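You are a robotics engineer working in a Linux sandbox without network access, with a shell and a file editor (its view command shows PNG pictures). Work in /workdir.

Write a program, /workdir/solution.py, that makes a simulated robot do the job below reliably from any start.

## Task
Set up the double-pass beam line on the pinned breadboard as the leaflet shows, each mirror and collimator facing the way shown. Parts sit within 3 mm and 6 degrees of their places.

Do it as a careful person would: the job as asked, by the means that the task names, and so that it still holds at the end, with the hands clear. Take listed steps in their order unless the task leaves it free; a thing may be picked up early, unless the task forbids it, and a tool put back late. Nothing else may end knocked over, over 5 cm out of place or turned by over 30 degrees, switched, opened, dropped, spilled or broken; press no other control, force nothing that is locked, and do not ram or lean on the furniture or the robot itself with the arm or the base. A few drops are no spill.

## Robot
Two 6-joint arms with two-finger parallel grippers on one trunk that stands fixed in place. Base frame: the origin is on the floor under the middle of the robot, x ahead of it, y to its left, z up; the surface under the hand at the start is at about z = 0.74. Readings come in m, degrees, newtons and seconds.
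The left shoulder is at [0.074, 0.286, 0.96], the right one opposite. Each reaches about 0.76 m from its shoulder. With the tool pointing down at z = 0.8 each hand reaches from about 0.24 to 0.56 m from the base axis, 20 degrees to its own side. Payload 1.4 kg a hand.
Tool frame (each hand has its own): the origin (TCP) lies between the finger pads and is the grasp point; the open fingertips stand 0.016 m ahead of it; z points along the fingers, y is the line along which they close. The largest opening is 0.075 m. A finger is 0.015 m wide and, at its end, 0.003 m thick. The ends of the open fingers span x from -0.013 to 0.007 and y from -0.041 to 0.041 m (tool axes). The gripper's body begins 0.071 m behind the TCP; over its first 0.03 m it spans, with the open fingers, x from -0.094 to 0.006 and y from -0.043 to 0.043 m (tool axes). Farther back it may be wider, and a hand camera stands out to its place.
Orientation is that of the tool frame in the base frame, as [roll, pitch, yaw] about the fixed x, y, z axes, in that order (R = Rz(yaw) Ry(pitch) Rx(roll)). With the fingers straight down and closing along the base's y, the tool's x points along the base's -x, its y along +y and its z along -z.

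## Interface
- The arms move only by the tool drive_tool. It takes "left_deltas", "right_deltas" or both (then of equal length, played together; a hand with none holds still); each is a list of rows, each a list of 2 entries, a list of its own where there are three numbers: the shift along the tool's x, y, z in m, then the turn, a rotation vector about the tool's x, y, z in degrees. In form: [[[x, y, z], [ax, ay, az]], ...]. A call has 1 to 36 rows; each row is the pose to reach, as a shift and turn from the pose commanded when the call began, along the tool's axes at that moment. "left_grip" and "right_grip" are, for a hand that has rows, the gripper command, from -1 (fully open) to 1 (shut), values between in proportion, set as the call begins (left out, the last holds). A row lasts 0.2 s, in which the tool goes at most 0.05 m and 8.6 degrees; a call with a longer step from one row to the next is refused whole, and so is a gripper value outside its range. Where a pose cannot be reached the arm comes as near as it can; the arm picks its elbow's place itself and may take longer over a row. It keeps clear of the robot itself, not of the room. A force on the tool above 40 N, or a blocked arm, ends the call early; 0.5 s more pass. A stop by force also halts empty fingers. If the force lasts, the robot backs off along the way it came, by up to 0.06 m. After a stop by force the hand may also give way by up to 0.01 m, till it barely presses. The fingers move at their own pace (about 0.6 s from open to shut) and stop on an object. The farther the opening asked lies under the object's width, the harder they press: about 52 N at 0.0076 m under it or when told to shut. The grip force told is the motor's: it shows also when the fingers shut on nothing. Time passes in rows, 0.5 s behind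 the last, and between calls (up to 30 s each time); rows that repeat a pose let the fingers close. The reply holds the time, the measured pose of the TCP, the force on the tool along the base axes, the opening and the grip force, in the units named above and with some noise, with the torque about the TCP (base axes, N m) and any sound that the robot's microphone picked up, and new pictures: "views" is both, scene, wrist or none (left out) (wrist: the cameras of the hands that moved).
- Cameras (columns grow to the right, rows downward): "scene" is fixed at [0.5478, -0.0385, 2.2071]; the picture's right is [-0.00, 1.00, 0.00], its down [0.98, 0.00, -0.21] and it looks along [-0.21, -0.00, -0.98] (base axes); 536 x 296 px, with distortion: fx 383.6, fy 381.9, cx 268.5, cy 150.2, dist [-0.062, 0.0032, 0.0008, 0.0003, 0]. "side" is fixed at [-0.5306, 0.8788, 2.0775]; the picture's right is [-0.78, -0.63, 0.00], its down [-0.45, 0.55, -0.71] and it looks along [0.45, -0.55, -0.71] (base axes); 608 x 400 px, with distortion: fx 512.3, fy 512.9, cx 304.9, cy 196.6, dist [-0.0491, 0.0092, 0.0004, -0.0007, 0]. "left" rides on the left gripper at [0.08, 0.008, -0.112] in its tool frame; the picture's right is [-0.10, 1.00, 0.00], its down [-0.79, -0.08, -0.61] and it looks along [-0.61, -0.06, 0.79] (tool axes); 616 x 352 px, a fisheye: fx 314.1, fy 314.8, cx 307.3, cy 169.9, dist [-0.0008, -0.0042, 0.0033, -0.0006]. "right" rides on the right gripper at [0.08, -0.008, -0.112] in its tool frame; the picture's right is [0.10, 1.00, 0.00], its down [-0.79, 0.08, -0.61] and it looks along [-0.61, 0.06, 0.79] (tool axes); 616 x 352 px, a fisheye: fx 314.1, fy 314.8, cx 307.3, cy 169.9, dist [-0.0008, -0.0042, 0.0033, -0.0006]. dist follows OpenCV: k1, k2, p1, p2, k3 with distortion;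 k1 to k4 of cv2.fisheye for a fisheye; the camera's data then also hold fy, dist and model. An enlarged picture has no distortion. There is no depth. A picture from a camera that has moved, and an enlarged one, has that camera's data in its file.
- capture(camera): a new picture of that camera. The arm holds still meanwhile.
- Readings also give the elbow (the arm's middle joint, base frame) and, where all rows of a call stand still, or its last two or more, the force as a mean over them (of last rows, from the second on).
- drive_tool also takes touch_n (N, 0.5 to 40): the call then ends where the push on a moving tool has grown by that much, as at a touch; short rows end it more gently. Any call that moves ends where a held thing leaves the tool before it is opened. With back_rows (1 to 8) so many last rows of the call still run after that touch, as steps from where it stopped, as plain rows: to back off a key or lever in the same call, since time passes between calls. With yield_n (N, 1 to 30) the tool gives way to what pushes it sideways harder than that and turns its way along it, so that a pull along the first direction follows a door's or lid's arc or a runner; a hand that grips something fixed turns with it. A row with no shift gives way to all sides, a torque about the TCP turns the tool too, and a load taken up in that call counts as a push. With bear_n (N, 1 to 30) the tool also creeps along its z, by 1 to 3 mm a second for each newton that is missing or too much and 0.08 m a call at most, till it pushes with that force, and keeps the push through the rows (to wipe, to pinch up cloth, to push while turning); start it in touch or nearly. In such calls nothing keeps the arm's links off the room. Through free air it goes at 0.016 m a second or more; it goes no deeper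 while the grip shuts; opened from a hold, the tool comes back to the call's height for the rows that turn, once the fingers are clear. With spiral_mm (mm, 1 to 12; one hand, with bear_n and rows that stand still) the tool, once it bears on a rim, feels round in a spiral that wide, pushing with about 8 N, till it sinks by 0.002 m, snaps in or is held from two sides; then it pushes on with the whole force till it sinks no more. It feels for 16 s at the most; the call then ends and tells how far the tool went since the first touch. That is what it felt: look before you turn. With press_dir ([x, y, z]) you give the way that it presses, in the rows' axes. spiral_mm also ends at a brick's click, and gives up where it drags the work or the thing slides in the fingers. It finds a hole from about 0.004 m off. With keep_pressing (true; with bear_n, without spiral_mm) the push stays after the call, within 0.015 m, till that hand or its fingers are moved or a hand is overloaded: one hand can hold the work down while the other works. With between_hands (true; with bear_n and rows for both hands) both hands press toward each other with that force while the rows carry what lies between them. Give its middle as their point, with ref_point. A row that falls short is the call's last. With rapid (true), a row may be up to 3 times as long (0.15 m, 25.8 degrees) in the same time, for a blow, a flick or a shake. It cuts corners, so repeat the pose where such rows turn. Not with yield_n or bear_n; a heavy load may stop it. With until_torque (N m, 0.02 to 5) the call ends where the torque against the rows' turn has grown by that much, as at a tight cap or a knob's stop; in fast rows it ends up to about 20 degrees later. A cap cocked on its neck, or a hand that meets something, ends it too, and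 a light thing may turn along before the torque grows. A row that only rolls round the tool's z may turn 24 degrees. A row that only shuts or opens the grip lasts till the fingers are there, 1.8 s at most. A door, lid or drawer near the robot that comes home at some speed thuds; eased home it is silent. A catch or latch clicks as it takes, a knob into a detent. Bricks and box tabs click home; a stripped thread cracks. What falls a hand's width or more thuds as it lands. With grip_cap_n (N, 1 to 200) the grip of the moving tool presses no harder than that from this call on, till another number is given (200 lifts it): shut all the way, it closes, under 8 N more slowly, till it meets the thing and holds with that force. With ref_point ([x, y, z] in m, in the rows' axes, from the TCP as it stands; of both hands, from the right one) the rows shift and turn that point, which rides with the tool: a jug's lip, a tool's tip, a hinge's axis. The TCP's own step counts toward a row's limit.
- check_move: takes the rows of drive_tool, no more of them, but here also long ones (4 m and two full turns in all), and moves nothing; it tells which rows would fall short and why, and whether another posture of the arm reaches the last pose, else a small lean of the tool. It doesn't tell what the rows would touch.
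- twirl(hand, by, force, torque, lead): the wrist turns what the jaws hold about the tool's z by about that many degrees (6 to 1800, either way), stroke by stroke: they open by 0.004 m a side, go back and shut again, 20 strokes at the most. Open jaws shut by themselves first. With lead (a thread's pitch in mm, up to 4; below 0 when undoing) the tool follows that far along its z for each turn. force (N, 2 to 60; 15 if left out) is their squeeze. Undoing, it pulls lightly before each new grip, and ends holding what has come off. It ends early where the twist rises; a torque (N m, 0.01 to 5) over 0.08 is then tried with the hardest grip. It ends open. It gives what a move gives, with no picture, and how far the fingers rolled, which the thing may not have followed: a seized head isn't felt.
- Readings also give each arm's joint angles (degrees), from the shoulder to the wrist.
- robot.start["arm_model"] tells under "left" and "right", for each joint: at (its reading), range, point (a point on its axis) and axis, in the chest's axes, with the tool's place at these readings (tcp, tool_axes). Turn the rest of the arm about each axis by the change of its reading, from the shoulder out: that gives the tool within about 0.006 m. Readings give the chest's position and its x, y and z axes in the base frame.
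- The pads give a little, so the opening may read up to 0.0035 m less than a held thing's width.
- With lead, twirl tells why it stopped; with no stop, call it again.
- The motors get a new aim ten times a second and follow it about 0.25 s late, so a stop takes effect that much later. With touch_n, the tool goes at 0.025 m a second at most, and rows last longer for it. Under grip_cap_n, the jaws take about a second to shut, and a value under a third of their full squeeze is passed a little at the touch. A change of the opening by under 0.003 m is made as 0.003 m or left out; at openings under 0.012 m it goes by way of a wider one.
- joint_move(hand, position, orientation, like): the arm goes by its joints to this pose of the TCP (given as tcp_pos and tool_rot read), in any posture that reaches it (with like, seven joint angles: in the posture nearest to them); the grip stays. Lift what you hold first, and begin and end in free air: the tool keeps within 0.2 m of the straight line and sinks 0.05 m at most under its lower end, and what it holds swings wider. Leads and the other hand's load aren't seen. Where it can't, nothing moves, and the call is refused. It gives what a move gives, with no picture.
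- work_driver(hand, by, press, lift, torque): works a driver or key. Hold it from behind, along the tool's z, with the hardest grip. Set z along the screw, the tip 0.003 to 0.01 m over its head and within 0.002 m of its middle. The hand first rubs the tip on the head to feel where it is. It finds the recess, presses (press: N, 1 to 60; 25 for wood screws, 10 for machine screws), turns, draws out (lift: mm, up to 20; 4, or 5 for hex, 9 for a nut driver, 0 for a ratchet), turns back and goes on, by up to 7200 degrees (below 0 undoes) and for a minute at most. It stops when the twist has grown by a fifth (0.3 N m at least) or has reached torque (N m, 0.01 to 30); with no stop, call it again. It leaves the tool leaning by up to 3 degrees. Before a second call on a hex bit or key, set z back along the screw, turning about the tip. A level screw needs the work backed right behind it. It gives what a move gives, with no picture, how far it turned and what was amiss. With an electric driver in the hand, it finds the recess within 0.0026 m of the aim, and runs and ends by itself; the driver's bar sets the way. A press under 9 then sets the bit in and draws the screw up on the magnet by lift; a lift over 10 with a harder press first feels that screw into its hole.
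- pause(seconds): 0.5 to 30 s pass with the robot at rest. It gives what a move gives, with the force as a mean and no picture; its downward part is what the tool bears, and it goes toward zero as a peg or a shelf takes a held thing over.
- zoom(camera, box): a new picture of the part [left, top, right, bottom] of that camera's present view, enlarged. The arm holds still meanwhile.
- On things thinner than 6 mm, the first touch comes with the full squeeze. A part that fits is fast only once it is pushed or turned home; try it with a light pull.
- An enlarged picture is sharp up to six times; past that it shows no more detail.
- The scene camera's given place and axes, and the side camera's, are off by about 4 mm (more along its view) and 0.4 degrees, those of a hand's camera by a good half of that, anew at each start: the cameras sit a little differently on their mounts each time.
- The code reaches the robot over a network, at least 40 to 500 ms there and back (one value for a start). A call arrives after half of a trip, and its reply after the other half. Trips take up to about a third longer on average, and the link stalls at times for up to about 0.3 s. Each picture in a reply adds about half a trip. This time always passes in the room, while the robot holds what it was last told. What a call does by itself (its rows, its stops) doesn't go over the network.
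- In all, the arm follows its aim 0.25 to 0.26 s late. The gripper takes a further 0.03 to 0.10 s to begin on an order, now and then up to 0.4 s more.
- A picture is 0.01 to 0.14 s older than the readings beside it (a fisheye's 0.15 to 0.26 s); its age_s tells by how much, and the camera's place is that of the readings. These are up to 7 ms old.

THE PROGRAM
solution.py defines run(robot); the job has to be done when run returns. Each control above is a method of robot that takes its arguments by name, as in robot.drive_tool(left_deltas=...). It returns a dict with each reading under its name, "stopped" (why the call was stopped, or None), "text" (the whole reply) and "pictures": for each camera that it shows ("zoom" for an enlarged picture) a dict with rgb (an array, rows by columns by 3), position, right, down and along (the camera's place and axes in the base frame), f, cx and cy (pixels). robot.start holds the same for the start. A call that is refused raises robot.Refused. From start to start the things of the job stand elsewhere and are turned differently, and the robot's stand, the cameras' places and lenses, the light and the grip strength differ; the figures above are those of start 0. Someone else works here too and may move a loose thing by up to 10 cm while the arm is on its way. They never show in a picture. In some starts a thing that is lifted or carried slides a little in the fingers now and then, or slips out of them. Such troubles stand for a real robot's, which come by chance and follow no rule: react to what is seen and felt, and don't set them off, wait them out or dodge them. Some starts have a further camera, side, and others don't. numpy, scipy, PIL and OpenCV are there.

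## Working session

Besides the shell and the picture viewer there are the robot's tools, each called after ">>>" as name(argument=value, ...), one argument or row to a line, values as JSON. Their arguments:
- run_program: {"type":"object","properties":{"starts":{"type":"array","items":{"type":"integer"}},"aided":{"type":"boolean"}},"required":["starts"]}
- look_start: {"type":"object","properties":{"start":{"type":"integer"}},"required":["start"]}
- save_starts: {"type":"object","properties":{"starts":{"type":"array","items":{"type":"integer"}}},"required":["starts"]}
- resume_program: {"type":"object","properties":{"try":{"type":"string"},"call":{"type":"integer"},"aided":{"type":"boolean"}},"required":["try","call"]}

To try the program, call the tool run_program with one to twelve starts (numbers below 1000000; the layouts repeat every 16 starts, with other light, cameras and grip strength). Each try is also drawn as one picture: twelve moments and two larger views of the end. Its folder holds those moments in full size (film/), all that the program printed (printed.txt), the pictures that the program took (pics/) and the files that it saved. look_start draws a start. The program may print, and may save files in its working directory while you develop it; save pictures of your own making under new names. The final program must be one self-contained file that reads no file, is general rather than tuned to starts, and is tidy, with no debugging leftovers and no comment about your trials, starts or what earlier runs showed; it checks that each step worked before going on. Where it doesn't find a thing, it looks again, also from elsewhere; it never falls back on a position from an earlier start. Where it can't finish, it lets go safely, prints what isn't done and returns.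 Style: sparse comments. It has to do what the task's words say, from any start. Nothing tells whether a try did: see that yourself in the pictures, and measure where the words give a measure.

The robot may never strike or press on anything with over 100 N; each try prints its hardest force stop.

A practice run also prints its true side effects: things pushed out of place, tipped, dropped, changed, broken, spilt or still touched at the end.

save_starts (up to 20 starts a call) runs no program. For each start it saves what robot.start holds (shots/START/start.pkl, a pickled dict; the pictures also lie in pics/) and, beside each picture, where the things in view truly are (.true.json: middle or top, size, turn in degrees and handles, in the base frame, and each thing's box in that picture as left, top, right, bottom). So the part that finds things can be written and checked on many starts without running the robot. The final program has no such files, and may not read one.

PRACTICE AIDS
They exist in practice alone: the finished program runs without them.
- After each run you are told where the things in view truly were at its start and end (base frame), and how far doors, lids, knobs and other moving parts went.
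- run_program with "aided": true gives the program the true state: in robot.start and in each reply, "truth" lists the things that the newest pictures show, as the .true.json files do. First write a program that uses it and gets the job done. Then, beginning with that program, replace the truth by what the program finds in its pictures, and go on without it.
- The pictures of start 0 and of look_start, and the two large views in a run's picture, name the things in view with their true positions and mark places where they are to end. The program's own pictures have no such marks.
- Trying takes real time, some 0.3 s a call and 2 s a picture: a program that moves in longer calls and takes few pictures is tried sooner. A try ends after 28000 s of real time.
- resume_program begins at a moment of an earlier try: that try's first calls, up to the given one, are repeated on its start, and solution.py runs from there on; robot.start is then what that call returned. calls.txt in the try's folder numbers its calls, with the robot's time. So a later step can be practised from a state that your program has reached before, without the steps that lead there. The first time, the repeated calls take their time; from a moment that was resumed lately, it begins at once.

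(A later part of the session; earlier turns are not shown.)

```bash
cd /workdir && for f in dev/drive.py dev/rec.py dev/dump.py dev/t32.py dev/presses.py dev/show.py dev/sub.py dev/res.py; do echo "=== $f"; cat $f; done; ls runs; ls shots | head -50
```

```text
=== dev/drive.py
"""development wrapper: logs the job's steps, draws its sightings"""
from rec import *
import sol,os
from sol import *
from viz import *
def hook(cls,name,after):
    f=getattr(cls,name)
    def g(*a,**k):
        try: out=f(*a,**k)
        except Trouble as e: say(f'!! {name}: {e}');raise
        after(out,*a,**k);return out
    setattr(cls,name,g)
S={}
def say(*a): print(f"[{S['r'].n} {time.time()-S['t']:.0f}s]",*a,file=S['log'],flush=True)
def setup(r,logname='log.txt'):
    S.update(r=r,t=time.time(),log=open(logname,'w'))
    from t6 import desc
    hook(Bench,'next_carry',lambda c,b: say('\n== CARRY',desc(c) if c else None))
    hook(Job,'survey',lambda o,j,*a: say('survey missing',j.bench.missing(),[(p.name[:6],*p.T[:2,3].round().astype(int).tolist(),round(heading(p.T)),round(float(p.score),2)) for p in j.bench.parts if p.station is None]))
    hook(Job,'find_leaflet',lambda o,j: say('leaflet',untwist(j.bench.leaflet[1])))
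    hook(Job,'calibrate',lambda o,j,a: say('cal',a.name,a.cal[:6],a.cal[18:24],np.abs(a.board_errors(a.cal,a.sightings)).mean(0)))
    f=Job.sight
    def sight(j,view,part,slack,*a):
        o=f(j,view,part,slack,*a);say(f' sight {part.name} {o.score:.2f}',untwist(inv(part.T)@o.T),'z',o.T[2,3].round(1));return o
    Job.sight=sight
    hook(Arm,'reach',lambda o,a,p,g: say(' reach mm',apply(a.tool(),p)-g,'give %.3f'%a.ways[0,2]))
    h=Arm.home_in
    def hi(a,p,g,t,height=0):
        n=S['r'].n;o=h(a,p,g,t,height);say(' home_in',o,S['r'].n-n,'nudges',(a.swung(a.steer(a.q,p,g),height,p)-a.q)[STEERED]);return o
    Arm.home_in=hi
    hook(Arm,'grip',lambda o,a,w: say(f' grip {w:.0f} -> {a.opening:.1f}'))
    g=Job.sight_load
    def sl(j,arm):
        L=arm.load;an=L.anchor;h=L.hold;v=g(j,arm)
        def d(h): return np.r_[h[:3,3]-an[:3,3],untwist(h@inv(an))[3:]].round(1).tolist()
        say(f' load {L.score:.2f}',d(L.hold),'SLID' if L.anchor is not an else '','UNSEEN' if L.hold is h else '');return v
    Job.sight_load=sl
    hook(Job,'sight_board',lambda o,j,a,v: len(a.sightings)>12 and say(' board',(f'{o.score:.2f} n{o.count}',untwist(o.T).round(2).tolist(),np.sqrt(o.cov.diagonal()).round(2).tolist()) if o else None))
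    hook(Job,'sight_goal',lambda o,j,a,goal: say(' off goal',untwist(inv(goal)@a.load.part.T),'corr',None if o is None else apply(o,goal[:3,3])-goal[:3,3]))
    hook(Arm,'shake',lambda o,a,p,g,f: say(' shake',apply(a.tool(),p)-g))
    hook(Job,'press',lambda o,*a: say(' PRESS',o))
    hook(Job,'judge',lambda o,j,v,p,k: say(' JUDGE',p.name,k,p.station,o))
    hook(Job,'inspect',lambda o,j: say('INSPECTED undone',[n for n,_ in j.bench.undone()]))
    for n in('perform','recover','work'): hook(Job,n,lambda *a:None)
def run(robot):
    r=Rec(robot);setup(r);open('sol.py','w').write(open(sol.__file__).read())
    try: sol.run(r)
    except Exception: say(traceback.format_exc());print('CRASH',traceback.format_exc()[-300:])
    say('end; robot time',round(r.t))

def resume(robot,run,N,survey=False):
    """goes on from between two carries of an earlier run, with the present code"""
    import subprocess
    c=f'/workdir/runs/{run}/state{N}.pkl'
    if not os.path.exists(c): subprocess.run(['python3','/workdir/dev/res.py',run,str(N)],cwd='/workdir/dev')
    sys.modules['old']=sol;j=pickle.load(open(c,'rb'));r=Rec(robot);setup(r);open('sol.py','w').write(open(sol.__file__).read());open('from.txt','w').write(c)
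    for a in j.arms: a.robot=r;a.blocked=False
    j.overhead.robot=r
    for p in j.bench.parts: p.kind=KINDS[p.name]
    f=j.survey
    def once(*a): j.survey=f
    if not survey: j.survey=once
    try:
        try: j.work()
        except Trouble as e: print(e)
        j.finish()
    except Exception: say(traceback.format_exc());print('CRASH',traceback.format_exc()[-300:])
    say('end; robot time',round(r.t))
=== dev/rec.py
import pickle,time,sys,traceback,numpy as np
np.set_printoptions(precision=2,suppress=True,linewidth=200)
class Rec:
    def __init__(s,r): s.r=r;s.start=r.start;s.Refused=r.Refused;s.f=open('calls.pkl','wb');pickle.dump(r.start,s.f);s.n=0;s.truth=r.start.get('truth');s.t=0
    def __getattr__(s,name):
        def call(**kw):
            t=time.time()
            try: out=getattr(s.r,name)(**kw)
            except s.Refused as e:
                pickle.dump((name,kw,('refused',str(e))),s.f);raise
            s.t+=time.time()-t
            s.n+=1;pickle.dump((name,kw,out),s.f);s.f.flush()
            if out.get('truth'): s.truth=out['truth']
            return out
        return call
class Refused(Exception): pass
class Replay:
    Refused=Refused
    def __init__(s,run): s.f=open(f'/workdir/runs/{run}/calls.pkl','rb');s.start=pickle.load(s.f);s.n=0;s.truth=s.start.get('truth')
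    def __getattr__(s,name):
        def call(**kw):
            n,k,out=pickle.load(s.f);s.n+=1;s.kw=k
            assert n==name,(s.n,n,name)
            if isinstance(out,tuple): raise Refused(out[1])
            if out.get('truth'): s.truth=out['truth']
            return out
        return call
=== dev/dump.py
"""replays a run and stores every close sighting: (call, what, name, picture, camera, tool, opening, T, others)"""
from drive import *
def dump(run):
    r=Replay(run);D=[];j=Job(r)
    def keep(what,view,part,T):
        a=j.active;D.append(dict(n=r.n,what=what,name=part.name,pic=dict(rgb=view.rgb,f=view.f,cx=view.middle[0],cy=view.middle[1]),view=view,tool0=view.camera@inv(a.eye),cam0=view.camera.copy(),opening=a.opening,T=T,others=[(p.name,p.T,p.station) for p in j.bench.parts if p is not part]))
    f=Job.sight
    def sight(j,view,part,slack,*a):
        o=f(j,view,part,slack,*a);keep('seated' if slack<3 else 'loose',view,part,o.T);return o
    Job.sight=sight
    g=Job.sight_load
    def sl(j,arm): view=g(j,arm);keep('held',view,arm.load.part,arm.load.part.T);return view
    Job.sight_load=sl
    G=[];gr=Arm.grip
    def grip(a,w): gr(a,w);G.append(dict(n=r.n,w=w,tool=a.tool(),eye=a.eye,cal=a.cal.copy(),lead=a.lead.copy(),arm=a.name,q=a.q))
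    Arm.grip=grip
    try: j.prepare();j.work()
    except Exception as e: print(r.n,repr(e)[:200])
    for d in D:
        v=d.pop('view');M=v.camera@inv(d.pop('cam0'));d.update(camera=v.camera,tool=M@d.pop('tool0'),T=M@d['T'],board=not np.allclose(M,np.eye(4)) or d['what']=='seated')
    pickle.dump(G,open(f'/workdir/runs/{run}/grips.pkl','wb'));pickle.dump(D,open(f'/workdir/runs/{run}/views.pkl','wb'));print(len(D))
def views(run):
    D=pickle.load(open(f'/workdir/runs/{run}/views.pkl','rb'))
    for d in D: d['view']=View(d['pic'],d['camera'],[(b,d['tool']@t,2) for b,t in hand_bodies(d['opening'])]);d['covers']=[(KINDS[n].body,T,1.5) for n,T,_ in d['others']]
    return D
def crop(d,T=None,sc=3,w=200,draw=True):
    v=d['view'];T=d['T'] if T is None else T;b=KINDS[d['name']].body;im=base(v,sc,0.75)
    if draw: drawfit(im,v,b,T,d['covers'],9)
    c=(v.pixels(apply(T,b.corners)).min(0)+v.pixels(apply(T,b.corners)).max(0))/2*sc;h=int(w*sc/2)
    return cv2.getRectSubPix(im,(2*h,2*h),tuple(c.round()+.5))
if __name__=='__main__': dump(sys.argv[1])
=== dev/t32.py
from drive import *
import sol
from mont import mont
f=sol.recognise;ims=[]
def g(view,point,stances,covers=(),span=22):
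    o=f(view,point,stances,covers,span)
    if not o or o[0].score<.6:
        print(r.n,point[:2].round(),len(stances),[(s.name[:7],s.T[:3,3].round().tolist(),round(heading(s.T)),round(float(s.score),2),round(float(s.explained),2)) for s in o[:2]])
        if any(norm(point[:2]-p)<30 for p in W):
            im=base(view,2,.75)
            if o: drawfit(im,view,KINDS[o[0].name].body,o[0].T,covers,9)
            ims.append(cv2.getRectSubPix(im,(330,330),tuple(view.pixels(point)*2)))
    return o
sol.recognise=g
for run,W in(('024_start54',[(-36,255),(-214,-117)]),('024_start56',[(60,271),(28,-254)])):
    print(run);r=Replay(run);j=Job(r);j.prepare();j.survey()
mont(ims[:16],4)
=== dev/presses.py
import sys,re
for run in sys.argv[1:]:
    L=open(f'../runs/{run}/log.txt').read().split('\n');offs=[];loads=[];head='';out=[]
    for l in L:
        if 'CARRY' in l: head=l[9:60];offs=[];shown=False
        elif ' load ' in l: loads.append(l.split('load')[1])
        elif ' board ' in l: b='B' if 'None' not in l else '-'
        elif 'off goal' in l: offs.append((b,[float(x) for x in re.search(r'goal \[(.*?)\]',l)[1].split()]))
        elif 'PRESS' in l and ('fram' not in head or 'frames' in sys.argv[0]):
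            if not shown: print(run[-3:],head);shown=True
            f=lambda o:o[0]+' '+' '.join(f'{x:5.1f}' for x in o[1])
            print('  ',l[:5],l.split()[-1][0],f(offs[-2]),'->',f(offs[-1]),'S' if 'SLID' in loads[-1] else '')
=== dev/show.py
"""show.py run:call ... : whole views with the sighting drawn"""
from dump import *
from mont import mont
ims=[];C={}
for a in sys.argv[1:]:
    run,n=a.split(':');D=C.setdefault(run,None) or views(run);C[run]=D;d=next(d for d in D if d['n']==int(n));v=d['view']
    im=base(v,1,.75);drawfit(im,v,KINDS[d['name']].body,d['T'],d['covers'],9);im=np.ascontiguousarray(im[::-1,::-1]);cv2.putText(im,a[4:]+' '+d['name'],(5,20),0,.7,(0,255,255),2);ims.append(im)
mont(ims,3,460)
=== dev/sub.py
def sub(f,a,b):
    f='/workdir/src/'+[n for n in __import__('os').listdir('/workdir/src') if n.startswith(f)][0]
    s=open(f).read();assert s.count(a)==1,(f,a,s.count(a));open(f,'w').write(s.replace(a,b))
def cut(f,a,b,new):
    f='/workdir/src/'+[n for n in __import__('os').listdir('/workdir/src') if n.startswith(f)][0]
    s=open(f).read();assert s.count(a)==1,(f,a,s.count(a));i=s.index(a);j=s.index(b,i+1) if b else len(s);open(f,'w').write(s[:i]+new+s[j:])
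=== dev/res.py
"""rebuilds the job's state at call N of a recorded run (with that run's code), then hands over to the live robot"""
from rec import *
import importlib.util,os
class Reached(BaseException): pass
def rebuild(run,N):
    spec=importlib.util.spec_from_file_location('old',f'/workdir/runs/{run}/sol.py');old=importlib.util.module_from_spec(spec);sys.modules['old']=old;spec.loader.exec_module(old)
    c=f'/workdir/runs/{run}/state{N}.pkl'
    if os.path.exists(c): return old,pickle.load(open(c,'rb'))
    class R(Replay):
        def __getattr__(s,name):
            if s.n>=N: raise Reached
            return Replay.__getattr__(s,name)
    import io,contextlib
    j=old.Job(R(run))
    with contextlib.redirect_stdout(io.StringIO()):
        try: getattr(j,'prepare',int)();j.work()
        except Reached: pass
    for a in j.arms: a.robot=None
    j.overhead.robot=None
    pickle.dump(j,open(c,'wb'));return old,j
def attach(j,r):
    for a in j.arms: a.robot=r
    j.overhead.robot=r
if __name__=='__main__': old,j=rebuild(sys.argv[1],int(sys.argv[2]));a=j.active;print(a.name,a.load and a.load.part.name,a.q)
002_start1
003_start6
004_start6
005_start0
006_start0
007_start0
007_start1
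007_start10
008_start7
009_start0
009_start10
010_start0
010_start6
011_start2
011_start9
012_start2
012_start9
013_start17
013_start19
013_start20
013_start21
013_start22
013_start23
013_start24
013_start27
013_start28
013_start29
013_start30
013_start31
014_start0
015_start12
016_start12
017_start12
017_start3
018_start12
018_start3
019_start12
019_start3
020_start35
020_start37
020_start40
020_start44
021_start37
022_start37
023_start44
024_start48
024_start50
024_start53
024_start54
024_start56
024_start57
0
1
10
11
12
13
14
15
2
3
4
5
6
7
8
9
```

```bash
cd /workdir/dev && export OMP_NUM_THREADS=1 OPENBLAS_NUM_THREADS=1 && ls -t | head -60 && ls -la ../runs/013_start17 ../runs/024_start54 | head -40 && python3 presses.py 024_start50 024_start53 024_start54 024_start56 024_start57
```

```text
t32.py
show.py
t31.py
__pycache__
o2.txt
o1.txt
t30.py
sol.py
dump.py
drive.py
res.py
t29.py
t28.py
t27.py
e5.py
e4.py
presses.py
t24.py
t26.py
t25.py
t23.py
rack.pkl
t22.py
t21.py
ed.py
t19.py
t20.py
truth.py
refine.py
moves.py
t18.py
t17.py
an9.py
an8.py
an7.py
an6.py
c15.pkl
t6.py
e3.py
e2.py
t15.py
e1.py
t16.py
leaf0.pkl
leaf1.pkl
t14.py
t13.py
t10s.py
t10.py
fake.py
t12.py
t11.py
t9.py
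t8.py
sub.py
t7.py
t5.py
t4.py
t3.py
t2.py
../runs/013_start17:
total 16944
drwxr-xr-x  4 agent agent     4096 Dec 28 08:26 .
drwxr-xr-x 53 agent agent     4096 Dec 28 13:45 ..
-rw-r--r--  1 agent agent  3472997 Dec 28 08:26 calls.pkl
-rw-r--r--  1 agent agent      450 Jan  1  1970 calls.txt
drwxr-xr-x  2 agent agent     4096 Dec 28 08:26 film
-rw-r--r--  1 agent agent  1070165 Jan  1  1970 film.png
-rw-r--r--  1 agent agent       68 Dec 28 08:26 log.txt
drwxr-xr-x  2 agent agent     4096 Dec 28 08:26 pics
-rw-r--r--  1 agent agent        0 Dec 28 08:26 printed.txt
-rw-r--r--  1 agent agent      982 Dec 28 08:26 solution.py
-rw-r--r--  1 agent agent 12774510 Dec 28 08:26 tiles.pkl

../runs/024_start54:
total 489224
drwxr-xr-x  4 agent agent      4096 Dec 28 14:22 .
drwxr-xr-x 53 agent agent      4096 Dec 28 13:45 ..
-rw-r--r--  1 agent agent 313443605 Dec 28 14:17 calls.pkl
-rw-r--r--  1 agent agent     19663 Jan  1  1970 calls.txt
drwxr-xr-x  2 agent agent      4096 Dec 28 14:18 film
-rw-r--r--  1 agent agent   1539679 Jan  1  1970 film.png
-rw-r--r--  1 agent agent     30101 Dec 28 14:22 grips.pkl
-rw-r--r--  1 agent agent     41982 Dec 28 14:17 log.txt
drwxr-xr-x  2 agent agent     32768 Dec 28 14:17 pics
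-rw-r--r--  1 agent agent       325 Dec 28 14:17 printed.txt
-rw-r--r--  1 agent agent     91858 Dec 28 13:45 sol.py
-rw-r--r--  1 agent agent        68 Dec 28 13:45 solution.py
-rw-r--r--  1 agent agent 185713336 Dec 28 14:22 views.pkl
t50 iris>7 r c0.6 tilt20/20 w7 room84/24
   [146  T B   0.3  -1.5  13.6  -0.8   0.0  -0.1 -> B   0.3   0.9  -0.1   0.2   0.1   0.1 
t50 isolator>1 l c0.7 tilt30/30 w28 room35/39
   [225  F B  -0.8  -0.9  10.3  -0.6   0.4   0.3 -> B  -0.8  -0.3   8.3  -0.3  -0.0   0.1 
   [235  F B  -0.2  -1.1  10.6  -0.3   0.3  -0.2 -> B   0.2  -0.4   8.0   0.1   0.2  -0.5 
   [250  T B  -0.9  -0.6  14.1  -0.8  -0.0   0.1 -> B  -0.1   1.5   0.8   0.0  -0.6  -0.0 
t50 holder>6 r c0.8 tilt30/30 w14 room81/29
   [281  T B   1.1  -3.0  15.3  -1.2  -0.1  -0.0 -> B   0.3   0.5   0.6   0.1   0.7   0.3 
t50 holder>2 l c1.0 tilt35/35 w14 room59/45
   [310  T B  -1.6  -2.6  14.9  -1.0   0.5  -0.0 -> B   0.0   1.1  -0.1   0.1  -0.1   0.1 
t50 splitter>3 l c1.8 tilt40/40 w24 room37/30
   [342  T B  -0.8  -1.6  14.3  -0.3   0.6  -0.4 -> B   0.3   1.0   0.2   0.7   0.3  -0.5 
t50 holder>5 l c2.1 tilt50/50 w14 room23/24
   [370  T B   0.6   0.8  11.3  -0.3  -0.1   0.1 -> B  -0.0  -0.1  -0.2  -0.6  -0.1  -0.2 
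t50 input co>0 l c0.7 tilt25/25 w14 room46/28
   [412  T -   1.0   3.3  15.7   0.8  -0.7  -0.1 -> -  -0.7   1.0   0.1  -0.4  -0.1  -0.3 
t50 modulato>4 r c1.1 tilt35/35 w24 room25/25
   [459  T -   0.4  -0.5  10.1   0.0  -0.3  -0.2 -> B   0.2   1.9   0.1   1.0  -0.0   0.0 
t50 end mirr>8 r c2.3 tilt25/25 w10 room53/38
   [506  T -  -0.2   1.8  13.5   0.6   0.2  -0.1 -> -   0.7   0.1   0.1  -0.5  -0.1   0.1 
t50 shutter>11 r c0.4 tilt10/10 w14 room78/44
   [530  T B   1.6  -2.9  14.5  -1.1  -0.1   0.1 -> B   0.1   0.9   0.5   0.1   0.3   0.2 
t50 output c>12 r c0.6 tilt5/5 w30 room81/23
   [557  T B   0.5  -2.6  13.5  -0.6  -0.2  -0.2 -> B   1.3  -0.3   0.8   0.3  -2.7  -0.2 S
t50 holder>10 l c1.0 tilt35/35 w14 room52/55
   [581  T B  -1.3  -1.4  13.8  -0.0   0.5  -0.1 -> -  -0.6   0.9   0.1   0.5  -0.1   0.1 
t50 folding >9 l c1.1 tilt30/30 w28 room22/75
   [610  T -   0.4   0.1  10.3   0.3   0.1   0.1 -> -   0.3   0.3  -0.0   0.1   0.6   0.6 
t50 blue fra>14 r c0.7 tilt30/30 w6 room99/26
   [666  T -  -1.5   2.3  33.3   0.7   0.9  -0.1 -> -  -0.1  -0.1   0.4  -1.1   0.1   0.0 
t50 yellow f>15 r c0.6 tilt25/25 w6 room98/25
   [691  T -  -0.7   1.5  30.9   0.5   0.7  -0.3 -> -   0.3  -0.9   0.5  -1.4  -0.0  -0.1 
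t50 green fr>16 r c0.4 tilt15/15 w6 room84/30
   [721  T -  -0.6   2.3  33.3   0.8  -0.2   0.4 -> -   0.8  -1.0   1.0  -1.4  -1.1   0.0 
t50 input co>0 l c0.7 tilt25/25 w14 room31/28
   [775  T -   0.6   1.2  11.9   0.4  -0.2  -0.1 -> -   0.1  -0.9   0.5  -0.3   0.1  -0.1 
t50 input co>0 l c0.7 tilt25/25 w14 room30/28
   [825  T -   0.9   1.7  13.6   0.6  -0.1  -0.1 -> -   0.2  -1.4   0.6  -0.3   0.3   0.1 
t50 input co>0 l c0.7 tilt25/25 w14 room31/28
   [874  T -   0.1   2.2  12.8   0.7   0.0   0.1 -> -  -0.2  -1.3   0.8  -0.5   0.3   0.0 
t53 holder>6 r c0.5 tilt20/20 w14 room42/37
   [150  T B   0.5  -3.1  16.8  -1.3  -0.0   0.4 -> B   0.5   0.7   1.4   0.1   0.0   0.4 
t53 isolator>1 l c0.7 tilt30/30 w28 room56/37
   [182  T B  -0.7  -2.1  13.6  -1.2  -0.3   0.6 -> B  -0.1   1.6   0.7  -0.0  -0.9   0.4 
t53 modulato>4 r c0.9 tilt30/30 w24 room21/38
   [220  T B   1.2  -0.7  13.7  -0.7   0.5   0.2 -> B  -0.1  -0.1  -0.1   0.1   1.1   0.0 
t53 holder>2 l c1.0 tilt35/35 w14 room91/39
   [249  T B  -0.3  -0.5  10.8  -0.3   0.3   0.2 -> B   0.4   0.5   0.2   0.8  -0.1   0.3 
t53 holder>5 r c0.7 tilt20/20 w14 room75/22
   [298  T B   1.2  -2.1  13.3  -0.6  -0.3  -0.3 -> B   0.2  -0.3   3.0   0.1   0.2  -0.4 
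t53 splitter>3 r c1.6 tilt35/35 w24 room31/28
   [352  T -  -0.5   1.9  13.0   0.4   0.4   0.1 -> -   0.2  -0.6  -0.2  -0.5  -0.1   0.3 
t53 input co>0 l c0.7 tilt25/25 w14 room35/33
   [401  T B   1.0   1.8  11.5   0.3  -0.2  -0.2 -> -   0.3  -0.2  -0.3  -0.7   0.1  -0.2 
t53 iris>7 r c0.5 tilt20/20 w7 room86/42
   [446  T B  -1.2   2.7  15.2   0.9  -0.0  -0.1 -> B  -0.2  -0.9  -0.3  -0.5  -0.3   0.2 
t53 end mirr>8 r c2.0 tilt20/20 w10 room87/31
   [561  T -   0.1   3.1  14.4   1.1  -0.3  -0.2 -> -   0.3  -0.6  -0.4  -0.4  -0.4   0.3 
t53 output c>12 r c0.5 tilt10/10 w14 room85/75
   [644  F B   0.9  -3.6  13.9  -1.1  -0.2  -0.2 -> -  -0.4   1.6   1.3   6.0  -0.2  -0.4 S
   [654  T B   0.5  -2.8  13.8  -1.0   0.2  -0.1 -> -   0.5   0.4   0.6  -0.3   0.4   0.0 S
t53 shutter>11 r c0.8 tilt30/30 w14 room22/87
   [681  T B   0.6  -1.8  11.6  -1.0   0.0  -0.1 -> B   0.4  -0.2   0.4  -0.5   0.5  -0.0 S
t53 holder>10 l c1.1 tilt35/35 w14 room26/34
   [736  T -  -2.2  -1.2  14.2  -1.3  -0.1  -0.1 -> B   0.6   0.6   0.1  -0.7  -1.1   0.1 
t53 folding >9 r c1.4 tilt30/30 w28 room57/19
   [772  F -  -1.5   1.5  12.1   0.7  -0.2  -0.0 -> -   0.0  -0.2   7.9   0.3  -1.5   0.9 
   [795  T -  -1.2   2.4  12.6  -0.1   0.9  -0.7 -> -  -1.0   0.2   0.2   0.2  -0.3   0.1 S
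t53 blue fra>14 r c0.5 tilt25/25 w6 room86/32
   [850  T -  -1.8   3.1  35.3   0.9   1.2  -0.1 -> -  -0.0   0.1  -0.6  -1.6   0.3   0.1 
t53 yellow f>15 r c0.4 tilt20/20 w6 room101/27
   [877  T -  -0.5   1.8  31.9   0.6   0.1  -0.1 -> -   0.3  -0.9   0.4  -1.3  -0.4   0.2 
t53 green fr>16 r c0.4 tilt10/10 w6 room72/39
   [905  T -  -1.4   3.2  34.4   0.9   0.9   0.2 -> -   0.2  -0.9   0.8  -1.7  -0.0   0.0 
t54 iris>7 r c1.0 tilt35/35 w7 room56/42
   [189  T B   0.7  -1.5  12.7  -0.4  -0.1  -0.1 -> B  -0.0   0.2   0.0   0.5   0.1   0.1 
t54 input co>0 l c1.2 tilt35/35 w14 room102/26
   [229  F B  -0.4   0.9  10.0   0.3   0.7   0.1 -> B  -0.2   1.0   8.6   0.3   1.2  -0.2 
   [239  F B   0.5   2.1  13.6   0.7   0.2   0.4 -> B  -0.5   1.3   8.4   0.2   0.5   0.2 
   [251  F B   0.4   0.2  12.1   0.1  -0.2   0.1 -> B   0.0  -0.7   8.0  -0.2   0.1  -0.3 
   [260  F B   0.5   3.2  13.5   0.4   0.0  -0.0 -> B   0.6   2.9   8.4   0.2   0.3  -0.1 
   [270  F B   0.9   0.1  14.4   0.7   0.2   0.1 -> B   0.2  -3.4   1.0  -0.2   0.5   0.4 
   [281  F B   1.0   4.3  13.9   0.5   0.1  -0.2 -> B  -1.0   6.2   3.6   0.3   0.4  -0.1 
   [290  F B   1.0   2.1  14.5   0.8   0.1   0.0 -> B   0.6   1.2   8.7   0.3   0.6  -0.2 
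   [299  F B   0.7   2.7  16.4   1.2  -0.2   0.3 -> B  -0.7   2.6   8.6   0.4   0.1   0.1 
t54 holder>6 r c1.4 tilt35/35 w14 room14/35
   [359  T B   0.0   1.7  13.5   0.4   0.1  -0.4 -> B   0.2  -1.1  -0.1  -0.4  -0.1  -0.2 
t54 modulato>4 r c1.7 tilt45/45 w24 room47/35
   [392  T B   1.1  -2.0  16.1  -0.7  -0.2  -0.3 -> B   0.4  -0.9  -0.2   0.1   0.2  -0.2 
t54 holder>2 l c1.8 tilt45/45 w14 room49/22
   [424  T B  -1.2  -2.2  16.5  -0.3   0.5  -0.6 -> B  -0.1   0.8   0.1   0.9   0.2  -0.9 
t54 splitter>3 r c3.3 tilt50/50 w24 room37/21
   [452  T B   1.3  -2.3  15.2  -0.5  -0.7  -0.1 -> B   0.2   1.7  -0.1   0.6  -0.3   0.3 
t54 input co>0 l c3.5 tilt50/50 w14 room77/75
   [484  T B   1.0   1.0  11.1   0.1  -0.3  -0.7 -> B   0.4  -0.3  -0.6  -0.5  -0.4  -0.5 
t54 isolator>1 l c3.9 tilt40/40 w28 room67/21
   [523  T -  -0.8  -0.4   8.9  -0.5  -0.1   0.0 -> -  -1.2   1.5   0.4   0.1  -0.5  -0.1 
t54 holder>5 r c1.3 tilt35/35 w14 room32/20
   [577  T B   0.5  -2.4  14.5  -0.8  -0.1  -0.0 -> B  -0.2  -0.6  -0.8   0.2  -0.1  -0.3 
t54 end mirr>8 r c4.5 tilt30/30 w10 room33/7
   [630  T -  -0.6   0.2   9.7   0.2  -0.2   0.2 -> -  -0.7  -0.1   0.3  -0.3  -0.5   0.3 
t54 output c>12 r c0.9 tilt1/0 w30 room40/19
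   [656  F -   0.1  -2.2  11.8  -0.5   0.2  -0.1 -> -   0.2  -2.2   7.5  -0.2  -0.3  -0.1 
   [674  T -  -0.2  -2.6  14.7  -0.8   0.5   0.2 -> -   1.2  -0.6   0.3   0.2   0.1   0.5 
t54 folding >9 r c2.2 tilt30/30 w10 room80/40
   [701  T B  -1.6   2.6  14.4   0.1   0.3   0.1 -> B  -0.2   0.8  -0.4   0.3  -0.1  -0.0 S
t54 yellow f>15 r c0.9 tilt35/35 w6 room105/27
   [737  T -  -0.1   0.4  30.2   0.1   0.8  -0.1 -> -   0.2   0.0  -0.3  -1.3   0.6   0.0 
t54 blue fra>14 r c1.2 tilt40/40 w6 room84/33
   [764  T -  -0.7   2.2  32.8   0.4   0.8  -0.7 -> -   0.3   0.4  -0.7  -1.3   0.2   0.0 
t56 isolator>1 l c0.4 tilt20/20 w28 room83/37
   [168  T B  -0.3  -0.3  10.4  -0.7  -0.1   0.1 -> B  -0.1   1.3   1.4  -0.2  -0.5   0.2 
t56 holder>2 l c0.5 tilt20/20 w14 room52/30
   [192  T B  -1.5  -2.4  14.9  -0.9   0.7   0.0 -> B   0.2  -0.2  -0.1   0.6   0.1  -0.0 
t56 iris>7 r c0.6 tilt25/25 w7 room67/25
   [220  F B   1.4  -2.7  15.1  -0.8  -0.7   0.0 -> B   0.6  -1.0   8.3  -0.1  -0.4  -0.1 
   [230  T B   0.9  -1.8  14.3  -0.7   0.2  -0.1 -> B   0.3   1.1   1.3   0.5   0.6   0.0 
t56 modulato>4 l c0.8 tilt30/30 w24 room58/28
   [259  T B  -1.8  -2.4  16.2  -1.0   0.2   0.2 -> B   0.2   1.3   0.2   0.1  -0.6   0.4 
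t56 holder>5 l c1.1 tilt35/35 w14 room45/28
   [286  T B  -0.1  -0.4  11.2   0.6   0.2   0.2 -> B   0.2   1.1   0.1   1.4  -0.1   0.2 
t56 splitter>3 l c1.3 tilt25/25 w24 room40/22
   [312  T -  -1.5  -2.1  15.4  -0.9   0.2  -0.2 -> -  -0.0  -0.8  -0.5  -0.0  -0.6  -0.3 
t56 input co>0 l c0.5 tilt15/15 w14 room46/31
   [360  T -   0.1   0.3  10.6   0.3   0.3  -0.0 -> -   0.5   1.5   0.8  -0.0   0.5  -0.3 
t56 holder>6 r c1.3 tilt35/35 w14 room17/49
   [434  T B  -1.8   1.9  15.2   0.8   0.1   0.1 -> B  -0.3  -0.4   0.1  -0.4  -0.8  -0.0 
t56 end mirr>8 r c2.4 tilt25/25 w10 room30/22
   [485  T -  -0.8   1.9  15.4   0.5  -0.8   0.0 -> -   0.3   0.0  -1.7  -0.3  -1.1  -0.0 
t56 shutter>11 r c0.4 tilt15/15 w14 room62/39
   [512  T B   2.0  -2.7  13.7  -1.0  -0.1  -0.2 -> B   0.2   0.3   0.6   0.2   0.5   0.0 
t56 output c>12 r c0.5 tilt10/10 w14 room85/62
   [539  T -   0.6  -3.2  14.6  -0.9  -0.5  -0.1 -> B   0.3  -0.9  -0.7   0.4  -0.2  -0.1 
t56 folding >9 r c2.2 tilt30/30 w10 room26/36
   [567  T B  -0.1   1.0  11.0   0.5   0.0  -0.3 -> B   0.1   0.5   0.0  -0.1  -0.8  -0.0 
t56 yellow f>15 r c0.9 tilt30/30 w6 room91/22
   [601  T -  -1.7   2.3  35.1   0.7   1.0   0.1 -> -   0.4   0.4  -0.8  -1.2  -0.3  -0.3 
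t57 iris>7 r c0.5 tilt20/20 w7 room68/28
   [148  F B   1.3  -2.9  15.1  -1.0  -0.5   0.2 -> B   0.6  -1.5   8.1  -0.2  -0.5   0.4 
   [164  T B   0.3  -2.2  14.7  -0.9   0.4  -0.2 -> B   0.3   0.2   0.9  -0.7   0.7   0.2 S
t57 holder>6 r c0.7 tilt20/20 w14 room61/22
   [189  T B   0.6  -1.9  13.1  -0.5  -0.4   0.2 -> B  -0.1   0.5   0.2   0.5  -0.2   0.3 
t57 isolator>1 l c0.7 tilt30/30 w28 room68/27
   [223  T B  -2.0  -2.5  15.7  -1.0   0.3   0.1 -> B   0.0   1.2   0.8   0.1  -0.7   0.0 
t57 input co>0 l c0.8 tilt25/25 w14 room79/23
   [251  T B   0.6   1.8  12.8   0.7   0.1  -0.6 -> B   0.4   0.5  -0.7  -0.2   1.0  -0.5 
t57 holder>2 l c1.0 tilt35/35 w14 room44/30
   [278  T B  -1.6  -1.4  14.3  -0.3   0.7   0.1 -> B   0.6   1.1  -0.4   0.7   0.2   0.7 
t57 splitter>3 l c2.3 tilt45/45 w24 room21/27
   [309  F B  -2.1  -3.0  17.4  -1.4   0.1  -0.1 -> B  -1.1  -0.8   7.9  -0.7  -0.8  -0.5 
   [323  F B  -1.3  -2.0  15.2  -0.7   0.5   0.3 -> B  -0.1  -2.3   7.5  -0.2  -0.3  -0.3 
   [334  T B  -0.9  -0.6  14.4  -1.0   0.3   0.7 -> B   0.1   2.2   0.1  -0.3  -0.4   0.4 
t57 modulato>4 r c0.9 tilt30/30 w24 room36/25
   [386  T B   1.1  -2.6  13.4  -1.0   0.1  -0.1 -> B   0.0   0.1  -0.1   0.1   0.8   0.2 
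t57 holder>5 r c0.9 tilt30/30 w14 room52/23
   [436  T -  -0.7   2.4  14.1   0.9   0.1  -0.1 -> -   0.7  -0.1   0.2  -0.5  -0.1   0.1 
t57 end mirr>8 r c2.3 tilt25/25 w10 room39/38
   [484  T -  -0.8   3.2  15.4   1.1  -0.2   0.2 -> -  -0.5   0.2   0.8  -0.2  -0.5   0.3 
t57 shutter>11 r c0.4 tilt10/10 w14 room68/53
   [509  T B   1.3  -2.6  13.9  -0.8  -0.3   0.0 -> B   0.1   0.2   0.4   0.4   0.2   0.3 
t57 output c>12 r c0.5 tilt10/10 w14 room68/66
   [534  T -   1.0  -2.6  15.1  -0.9   0.2   0.2 -> -   0.2   0.1   0.6   0.4   0.6   0.6 
t57 holder>10 l c1.1 tilt35/35 w14 room28/26
   [561  T B  -1.9  -2.9  16.6  -0.6   0.8   0.2 -> -  -0.3   0.1   0.2   0.5  -0.1  -0.2 
t57 folding >9 r c2.0 tilt20/20 w10 room65/47
   [587  T B  -0.8   1.8  11.9   0.5   0.2   0.2 -> -   0.0   0.7   0.3  -0.1  -0.4   0.5 
t57 blue fra>14 r c0.7 tilt30/30 w6 room96/40
   [639  T -  -1.0   1.6  34.5   0.7   0.5  -0.1 -> -   0.4  -1.2   1.8  -1.5  -0.1   0.1 
t57 yellow f>15 r c0.5 tilt25/25 w6 room103/34
   [666  T -  -0.7   1.7  31.9   0.5   0.3  -0.2 -> -   0.3  -1.5   1.1  -1.4  -0.1   0.2 
t57 green fr>16 r c0.4 tilt10/10 w6 room64/27
   [690  T -  -1.0   2.5  32.4   0.7   0.2  -0.3 -> -   0.5  -1.0   1.2  -1.5  -0.6   0.2 
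```

```bash
cd /workdir && for s in 50 53 54 56 57; do echo "=== $s"; grep -E '!!|CARRY|survey|INSPECTED|end;' runs/024_start$s/log.txt | cut -c1-170 | grep -v '^$' | grep -E '!!|INSPECTED|end;' ; done
```

```text
=== 50
[159 294s] !! perform: the isolator is not where it was seen
[747 1605s] INSPECTED undone ['input collimator']
[798 1713s] INSPECTED undone ['input collimator']
[848 1805s] INSPECTED undone ['input collimator']
[897 1891s] INSPECTED undone []
[898 1895s] end; robot time 1808
=== 53
[462 933s] !! perform: the left arm was stopped: stopped in row 9 (left hand): the held thing left the tool; the commanded pose is now the measured one
[574 1123s] !! perform: the right arm was stopped: stopped in row 7 (right hand): the held thing left the tool; the commanded pose is now the measured one
[926 1861s] INSPECTED undone []
[927 1864s] end; robot time 1764
=== 54
[300 622s] !! perform: the input collimator did not go home
[324 675s] !! perform: the isolator has shifted too much in the fingers
[786 1779s] INSPECTED undone ['holder', 'shutter', 'red frame', 'green frame']
[835 1828s] INSPECTED undone ['holder', 'shutter', 'red frame', 'green frame']
[892 1897s] INSPECTED undone ['holder', 'shutter', 'red frame', 'green frame']
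[940 1945s] INSPECTED undone ['holder', 'shutter', 'red frame', 'green frame']
[941 1948s] end; robot time 1818
=== 56
[393 829s] !! perform: the holder is not where it was seen
[675 1550s] INSPECTED undone ['holder', 'blue frame', 'green frame']
[700 1623s] INSPECTED undone ['holder', 'blue frame', 'green frame']
[725 1690s] INSPECTED undone ['holder', 'blue frame', 'green frame']
[749 1751s] INSPECTED undone ['holder', 'blue frame', 'green frame']
[750 1755s] end; robot time 1644
=== 57
[710 1662s] INSPECTED undone []
[711 1667s] end; robot time 1604
```

```bash
cd /workdir && awk '/^\[(72[2-9]|7[3-9][0-9]|8[0-9][0-9]) /||/CARRY/' runs/024_start50/log.txt | grep -A200 '^\[722' | grep -E 'sight|JUDGE|INSP|CARRY|board' | cut -c1-200 | head -120
```

```text
[725 1546s]  board None
[725 1546s]  sight green frame 0.82 [ 0.92 -0.43  0.45  0.04  0.   -0.65] z 8.4
[725 1546s]  JUDGE green frame 16 16 True
== CARRY None
[729 1558s]  board None
[729 1558s]  sight input collimator 0.75 [-1.13 -2.51  0.03  0.01 -0.17 -0.36] z 0.0
[729 1558s]  JUDGE input collimator 0 None True
[731 1560s]  board None
[731 1560s]  sight input collimator 0.74 [ 0.61 -0.37  0.05 -0.01  0.02 -0.09] z 0.1
[731 1560s]  JUDGE input collimator 0 None True
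[731 1560s]  sight isolator 0.73 [ 0.95  2.29 -0.03 -0.    0.12 -0.83] z -0.0
[731 1560s]  sight holder 0.65 [ 1.57  2.25 -0.31  0.02 -0.02 -0.02] z -0.3
[731 1560s]  sight red frame 0.89 [-1.1  -1.95 -0.42  0.   -0.04 -0.04] z 7.6
[733 1563s]  board None
[733 1563s]  sight isolator 0.79 [ 0.16  2.48  0.46 -0.01  0.    0.26] z 0.5
[733 1563s]  JUDGE isolator 1 1 True
[733 1563s]  sight holder 0.74 [-0.16  1.72 -0.36  0.    0.02 -1.4 ] z -0.4
[733 1563s]  sight splitter 0.70 [ 0.92  1.86 -0.22 -0.03 -0.04 -0.58] z -0.2
[733 1563s]  sight modulator 0.68 [ 0.73  1.19 -0.66 -0.02  0.01 -0.82] z -0.7
[733 1563s]  sight red frame 0.84 [ 0.07 -1.63 -0.21  0.02 -0.02 -0.06] z 7.8
[737 1576s]  board None
[737 1576s]  sight holder 0.88 [-0.22 -1.28  0.12  0.01  0.12  0.25] z 0.1
[737 1576s]  JUDGE holder 5 5 True
[737 1576s]  sight holder 0.82 [ 0.04  1.33  0.14 -0.02  0.06 -0.36] z 0.1
[737 1576s]  sight iris 0.70 [ 0.78  1.13 -0.03  0.03  0.09  0.19] z -0.0
[737 1576s]  sight yellow frame 0.78 [ 0.14 -1.07 -0.24 -0.01 -0.03 -0.09] z 7.8
[737 1576s]  sight green frame 0.81 [ 0.71 -0.51 -0.07  0.01 -0.09 -0.11] z 7.9
[739 1579s]  board None
[739 1579s]  sight end mirror 0.59 [ 0.44 -1.47  0.4   0.05  0.15  0.39] z 0.4
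[739 1579s]  JUDGE end mirror 8 8 True
[739 1579s]  sight blue frame 0.87 [ 0.76 -0.65 -0.12 -0.03  0.02  0.23] z 7.9
[743 1592s]  board None
[743 1592s]  sight folding mirror 0.71 [ 0.73  0.5   0.03 -0.01 -0.02  0.25] z 0.0
[743 1592s]  JUDGE folding mirror 9 9 True
[743 1592s]  sight holder 0.67 [-0.31 -0.05  0.74 -0.04 -0.02  0.15] z 0.7
[747 1605s]  board None
[747 1605s]  sight shutter 0.82 [-0.21  0.72  0.37 -0.02 -0.19  0.23] z 0.4
[747 1605s]  JUDGE shutter 11 11 True
[747 1605s]  sight output collimator 0.69 [ 0.09  0.62  0.22  0.    0.15 -0.36] z 0.2
[747 1605s] INSPECTED undone ['input collimator']
== CARRY input co>0 l c0.7 tilt25/25 w14 room31/28
[757 1622s]  sight input collimator 0.71 [ 0.05  1.75  0.3  -0.   -0.11  0.14] z 0.4
[760 1626s]  sight input collimator 0.70 [-0.07  0.16  0.06  0.01  0.   -0.04] z 0.4
[770 1648s]  board None
[771 1649s]  board None
[775 1663s]  board None
[779 1669s]  board None
[779 1669s]  sight input collimator 0.72 [-0.27 -0.69  0.28  0.   -0.25 -0.03] z 0.3
[779 1669s]  JUDGE input collimator 0 0 True
== CARRY None
[781 1672s]  board None
[781 1672s]  sight input collimator 0.75 [ 0.47 -2.48 -0.28  0.01 -0.13 -0.24] z -0.3
[781 1672s]  JUDGE input collimator 0 None True
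[783 1675s]  board None
[783 1675s]  sight input collimator 0.75 [-0.48  0.14  0.23 -0.01  0.01  0.11] z -0.1
[783 1675s]  JUDGE input collimator 0 None True
[783 1675s]  sight isolator 0.74 [-0.44  2.11 -0.35 -0.6   0.6  -0.87] z -0.3
[783 1675s]  sight holder 0.64 [ 0.56  2.88 -0.2   0.02 -0.08  0.28] z -0.2
[783 1675s]  sight red frame 0.88 [ 0.07 -2.52 -0.43 -0.   -0.01 -0.2 ] z 7.6
[785 1678s]  board None
[785 1678s]  sight holder 0.90 [ 0.24  1.82 -0.06 -0.01  0.05 -0.01] z -0.1
[785 1678s]  JUDGE holder 2 2 True
[785 1678s]  sight splitter 0.73 [ 0.74  1.6  -0.22 -0.    0.19 -0.68] z -0.2
[785 1678s]  sight modulator 0.67 [ 0.85  0.91 -0.96  0.   -0.02 -0.47] z -1.0
[785 1678s]  sight holder 0.66 [-1.71 -1.64 -0.16  0.01 -0.02  0.01] z -0.2
[785 1678s]  sight blue frame 0.90 [-1.4  -1.16 -0.31 -0.01 -0.02  0.08] z 7.7
[788 1688s]  board None
[788 1688s]  sight holder 0.87 [-0.06  1.96  0.1  -0.01 -0.13  0.47] z 0.1
[788 1688s]  JUDGE holder 6 6 True
[788 1688s]  sight iris 0.71 [0.77 2.03 0.15 0.01 0.01 0.35] z 0.2
[788 1688s]  sight end mirror 0.54 [ 0.91  1.66 -2.66  0.9  -1.14 -0.53] z -2.7
[788 1688s]  sight holder 0.61 [-0.83  1.26 -0.04 -0.01  0.06  0.2 ] z -0.0
[788 1688s]  sight green frame 0.85 [ 1.05 -1.12 -0.3  -0.03 -0.01  0.2 ] z 7.7
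[790 1691s]  board None
[790 1691s]  sight end mirror 0.60 [ 0.23 -1.55  0.4   0.06  0.14  0.4 ] z 0.4
[790 1691s]  JUDGE end mirror 8 8 True
[790 1691s]  sight yellow frame 0.83 [ 1.15 -1.14 -0.27 -0.02  0.    0.8 ] z 7.7
[794 1702s]  board None
[794 1702s]  sight folding mirror 0.71 [ 0.54  0.51  0.01 -0.01 -0.04  0.24] z 0.0
[794 1702s]  JUDGE folding mirror 9 9 True
[794 1702s]  sight red frame 0.81 [ 0.6   0.92  0.13  0.    0.05 -2.  ] z 8.1
[798 1713s]  board None
[798 1713s]  sight shutter 0.84 [-0.15  0.87  0.39 -0.02 -0.19  0.14] z 0.4
[798 1713s]  JUDGE shutter 11 11 True
[798 1713s]  sight output collimator 0.69 [ 0.21  0.83  0.24  0.    0.14 -0.36] z 0.2
[798 1713s] INSPECTED undone ['input collimator']
== CARRY input co>0 l c0.7 tilt25/25 w14 room30/28
[808 1729s]  sight input collimator 0.71 [-0.16  1.44  0.51 -0.01 -0.13  0.08] z 0.5
[811 1733s]  sight input collimator 0.72 [ 0.07 -0.39 -0.02  0.03  0.04 -0.01] z 0.4
[820 1749s]  board None
[821 1750s]  board None
[825 1763s]  board None
[829 1768s]  board None
[829 1768s]  sight input collimator 0.72 [ 0.15 -0.35  0.33  0.01 -0.27 -0.09] z 0.3
[829 1768s]  JUDGE input collimator 0 0 True
== CARRY None
[831 1771s]  board None
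[831 1771s]  sight input collimator 0.74 [-0.34 -2.41 -0.25  0.02 -0.13 -0.11] z -0.3
[831 1771s]  JUDGE input collimator 0 None True
[833 1773s]  board None
[833 1773s]  sight input collimator 0.75 [ 0.72 -0.23  0.26 -0.01 -0.01 -0.08] z 0.0
[833 1773s]  JUDGE input collimator 0 None True
[833 1773s]  sight isolator 0.74 [ 0.38  1.93 -0.38 -0.58  0.61 -0.74] z -0.4
[833 1773s]  sight holder 0.65 [ 1.21  2.48 -0.33  0.01 -0.04 -0.01] z -0.3
[833 1773s]  sight red frame 0.89 [-0.77 -2.3  -0.45 -0.01 -0.02 -0.09] z 7.6
[835 1776s]  board None
[835 1776s]  sight holder 0.91 [-0.06  2.06 -0.08 -0.01  0.07 -0.08] z -0.1
[835 1776s]  JUDGE holder 2 2 True
[835 1776s]  sight splitter 0.73 [ 0.42  1.78 -0.29 -0.    0.21 -0.83] z -0.3
[835 1776s]  sight modulator 0.66 [ 0.6   1.3  -0.78  0.01 -0.   -0.56] z -0.8
[835 1776s]  sight holder 0.67 [-1.44 -1.93 -0.17  0.   -0.04 -0.01] z -0.2
[835 1776s]  sight blue frame 0.88 [-1.13 -1.41 -0.34 -0.01 -0.03  0.05] z 7.7
[838 1785s]  board None
[838 1785s]  sight holder 0.86 [-0.43  1.72  0.13 -0.   -0.14  0.44] z 0.1
[838 1785s]  JUDGE holder 6 6 True
[838 1785s]  sight iris 0.72 [0.3  1.75 0.11 0.02 0.02 0.23] z 0.1
[838 1785s]  sight end mirror 0.52 [ 1.28  1.67 -2.49  0.9  -1.07 -0.45] z -2.5
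[838 1785s]  sight holder 0.62 [-1.07  1.05  0.05 -0.02  0.06  0.11] z 0.0
[838 1785s]  sight green frame 0.86 [ 1.28 -0.88 -0.26 -0.04 -0.01  0.18] z 7.7
[840 1788s]  board None
```

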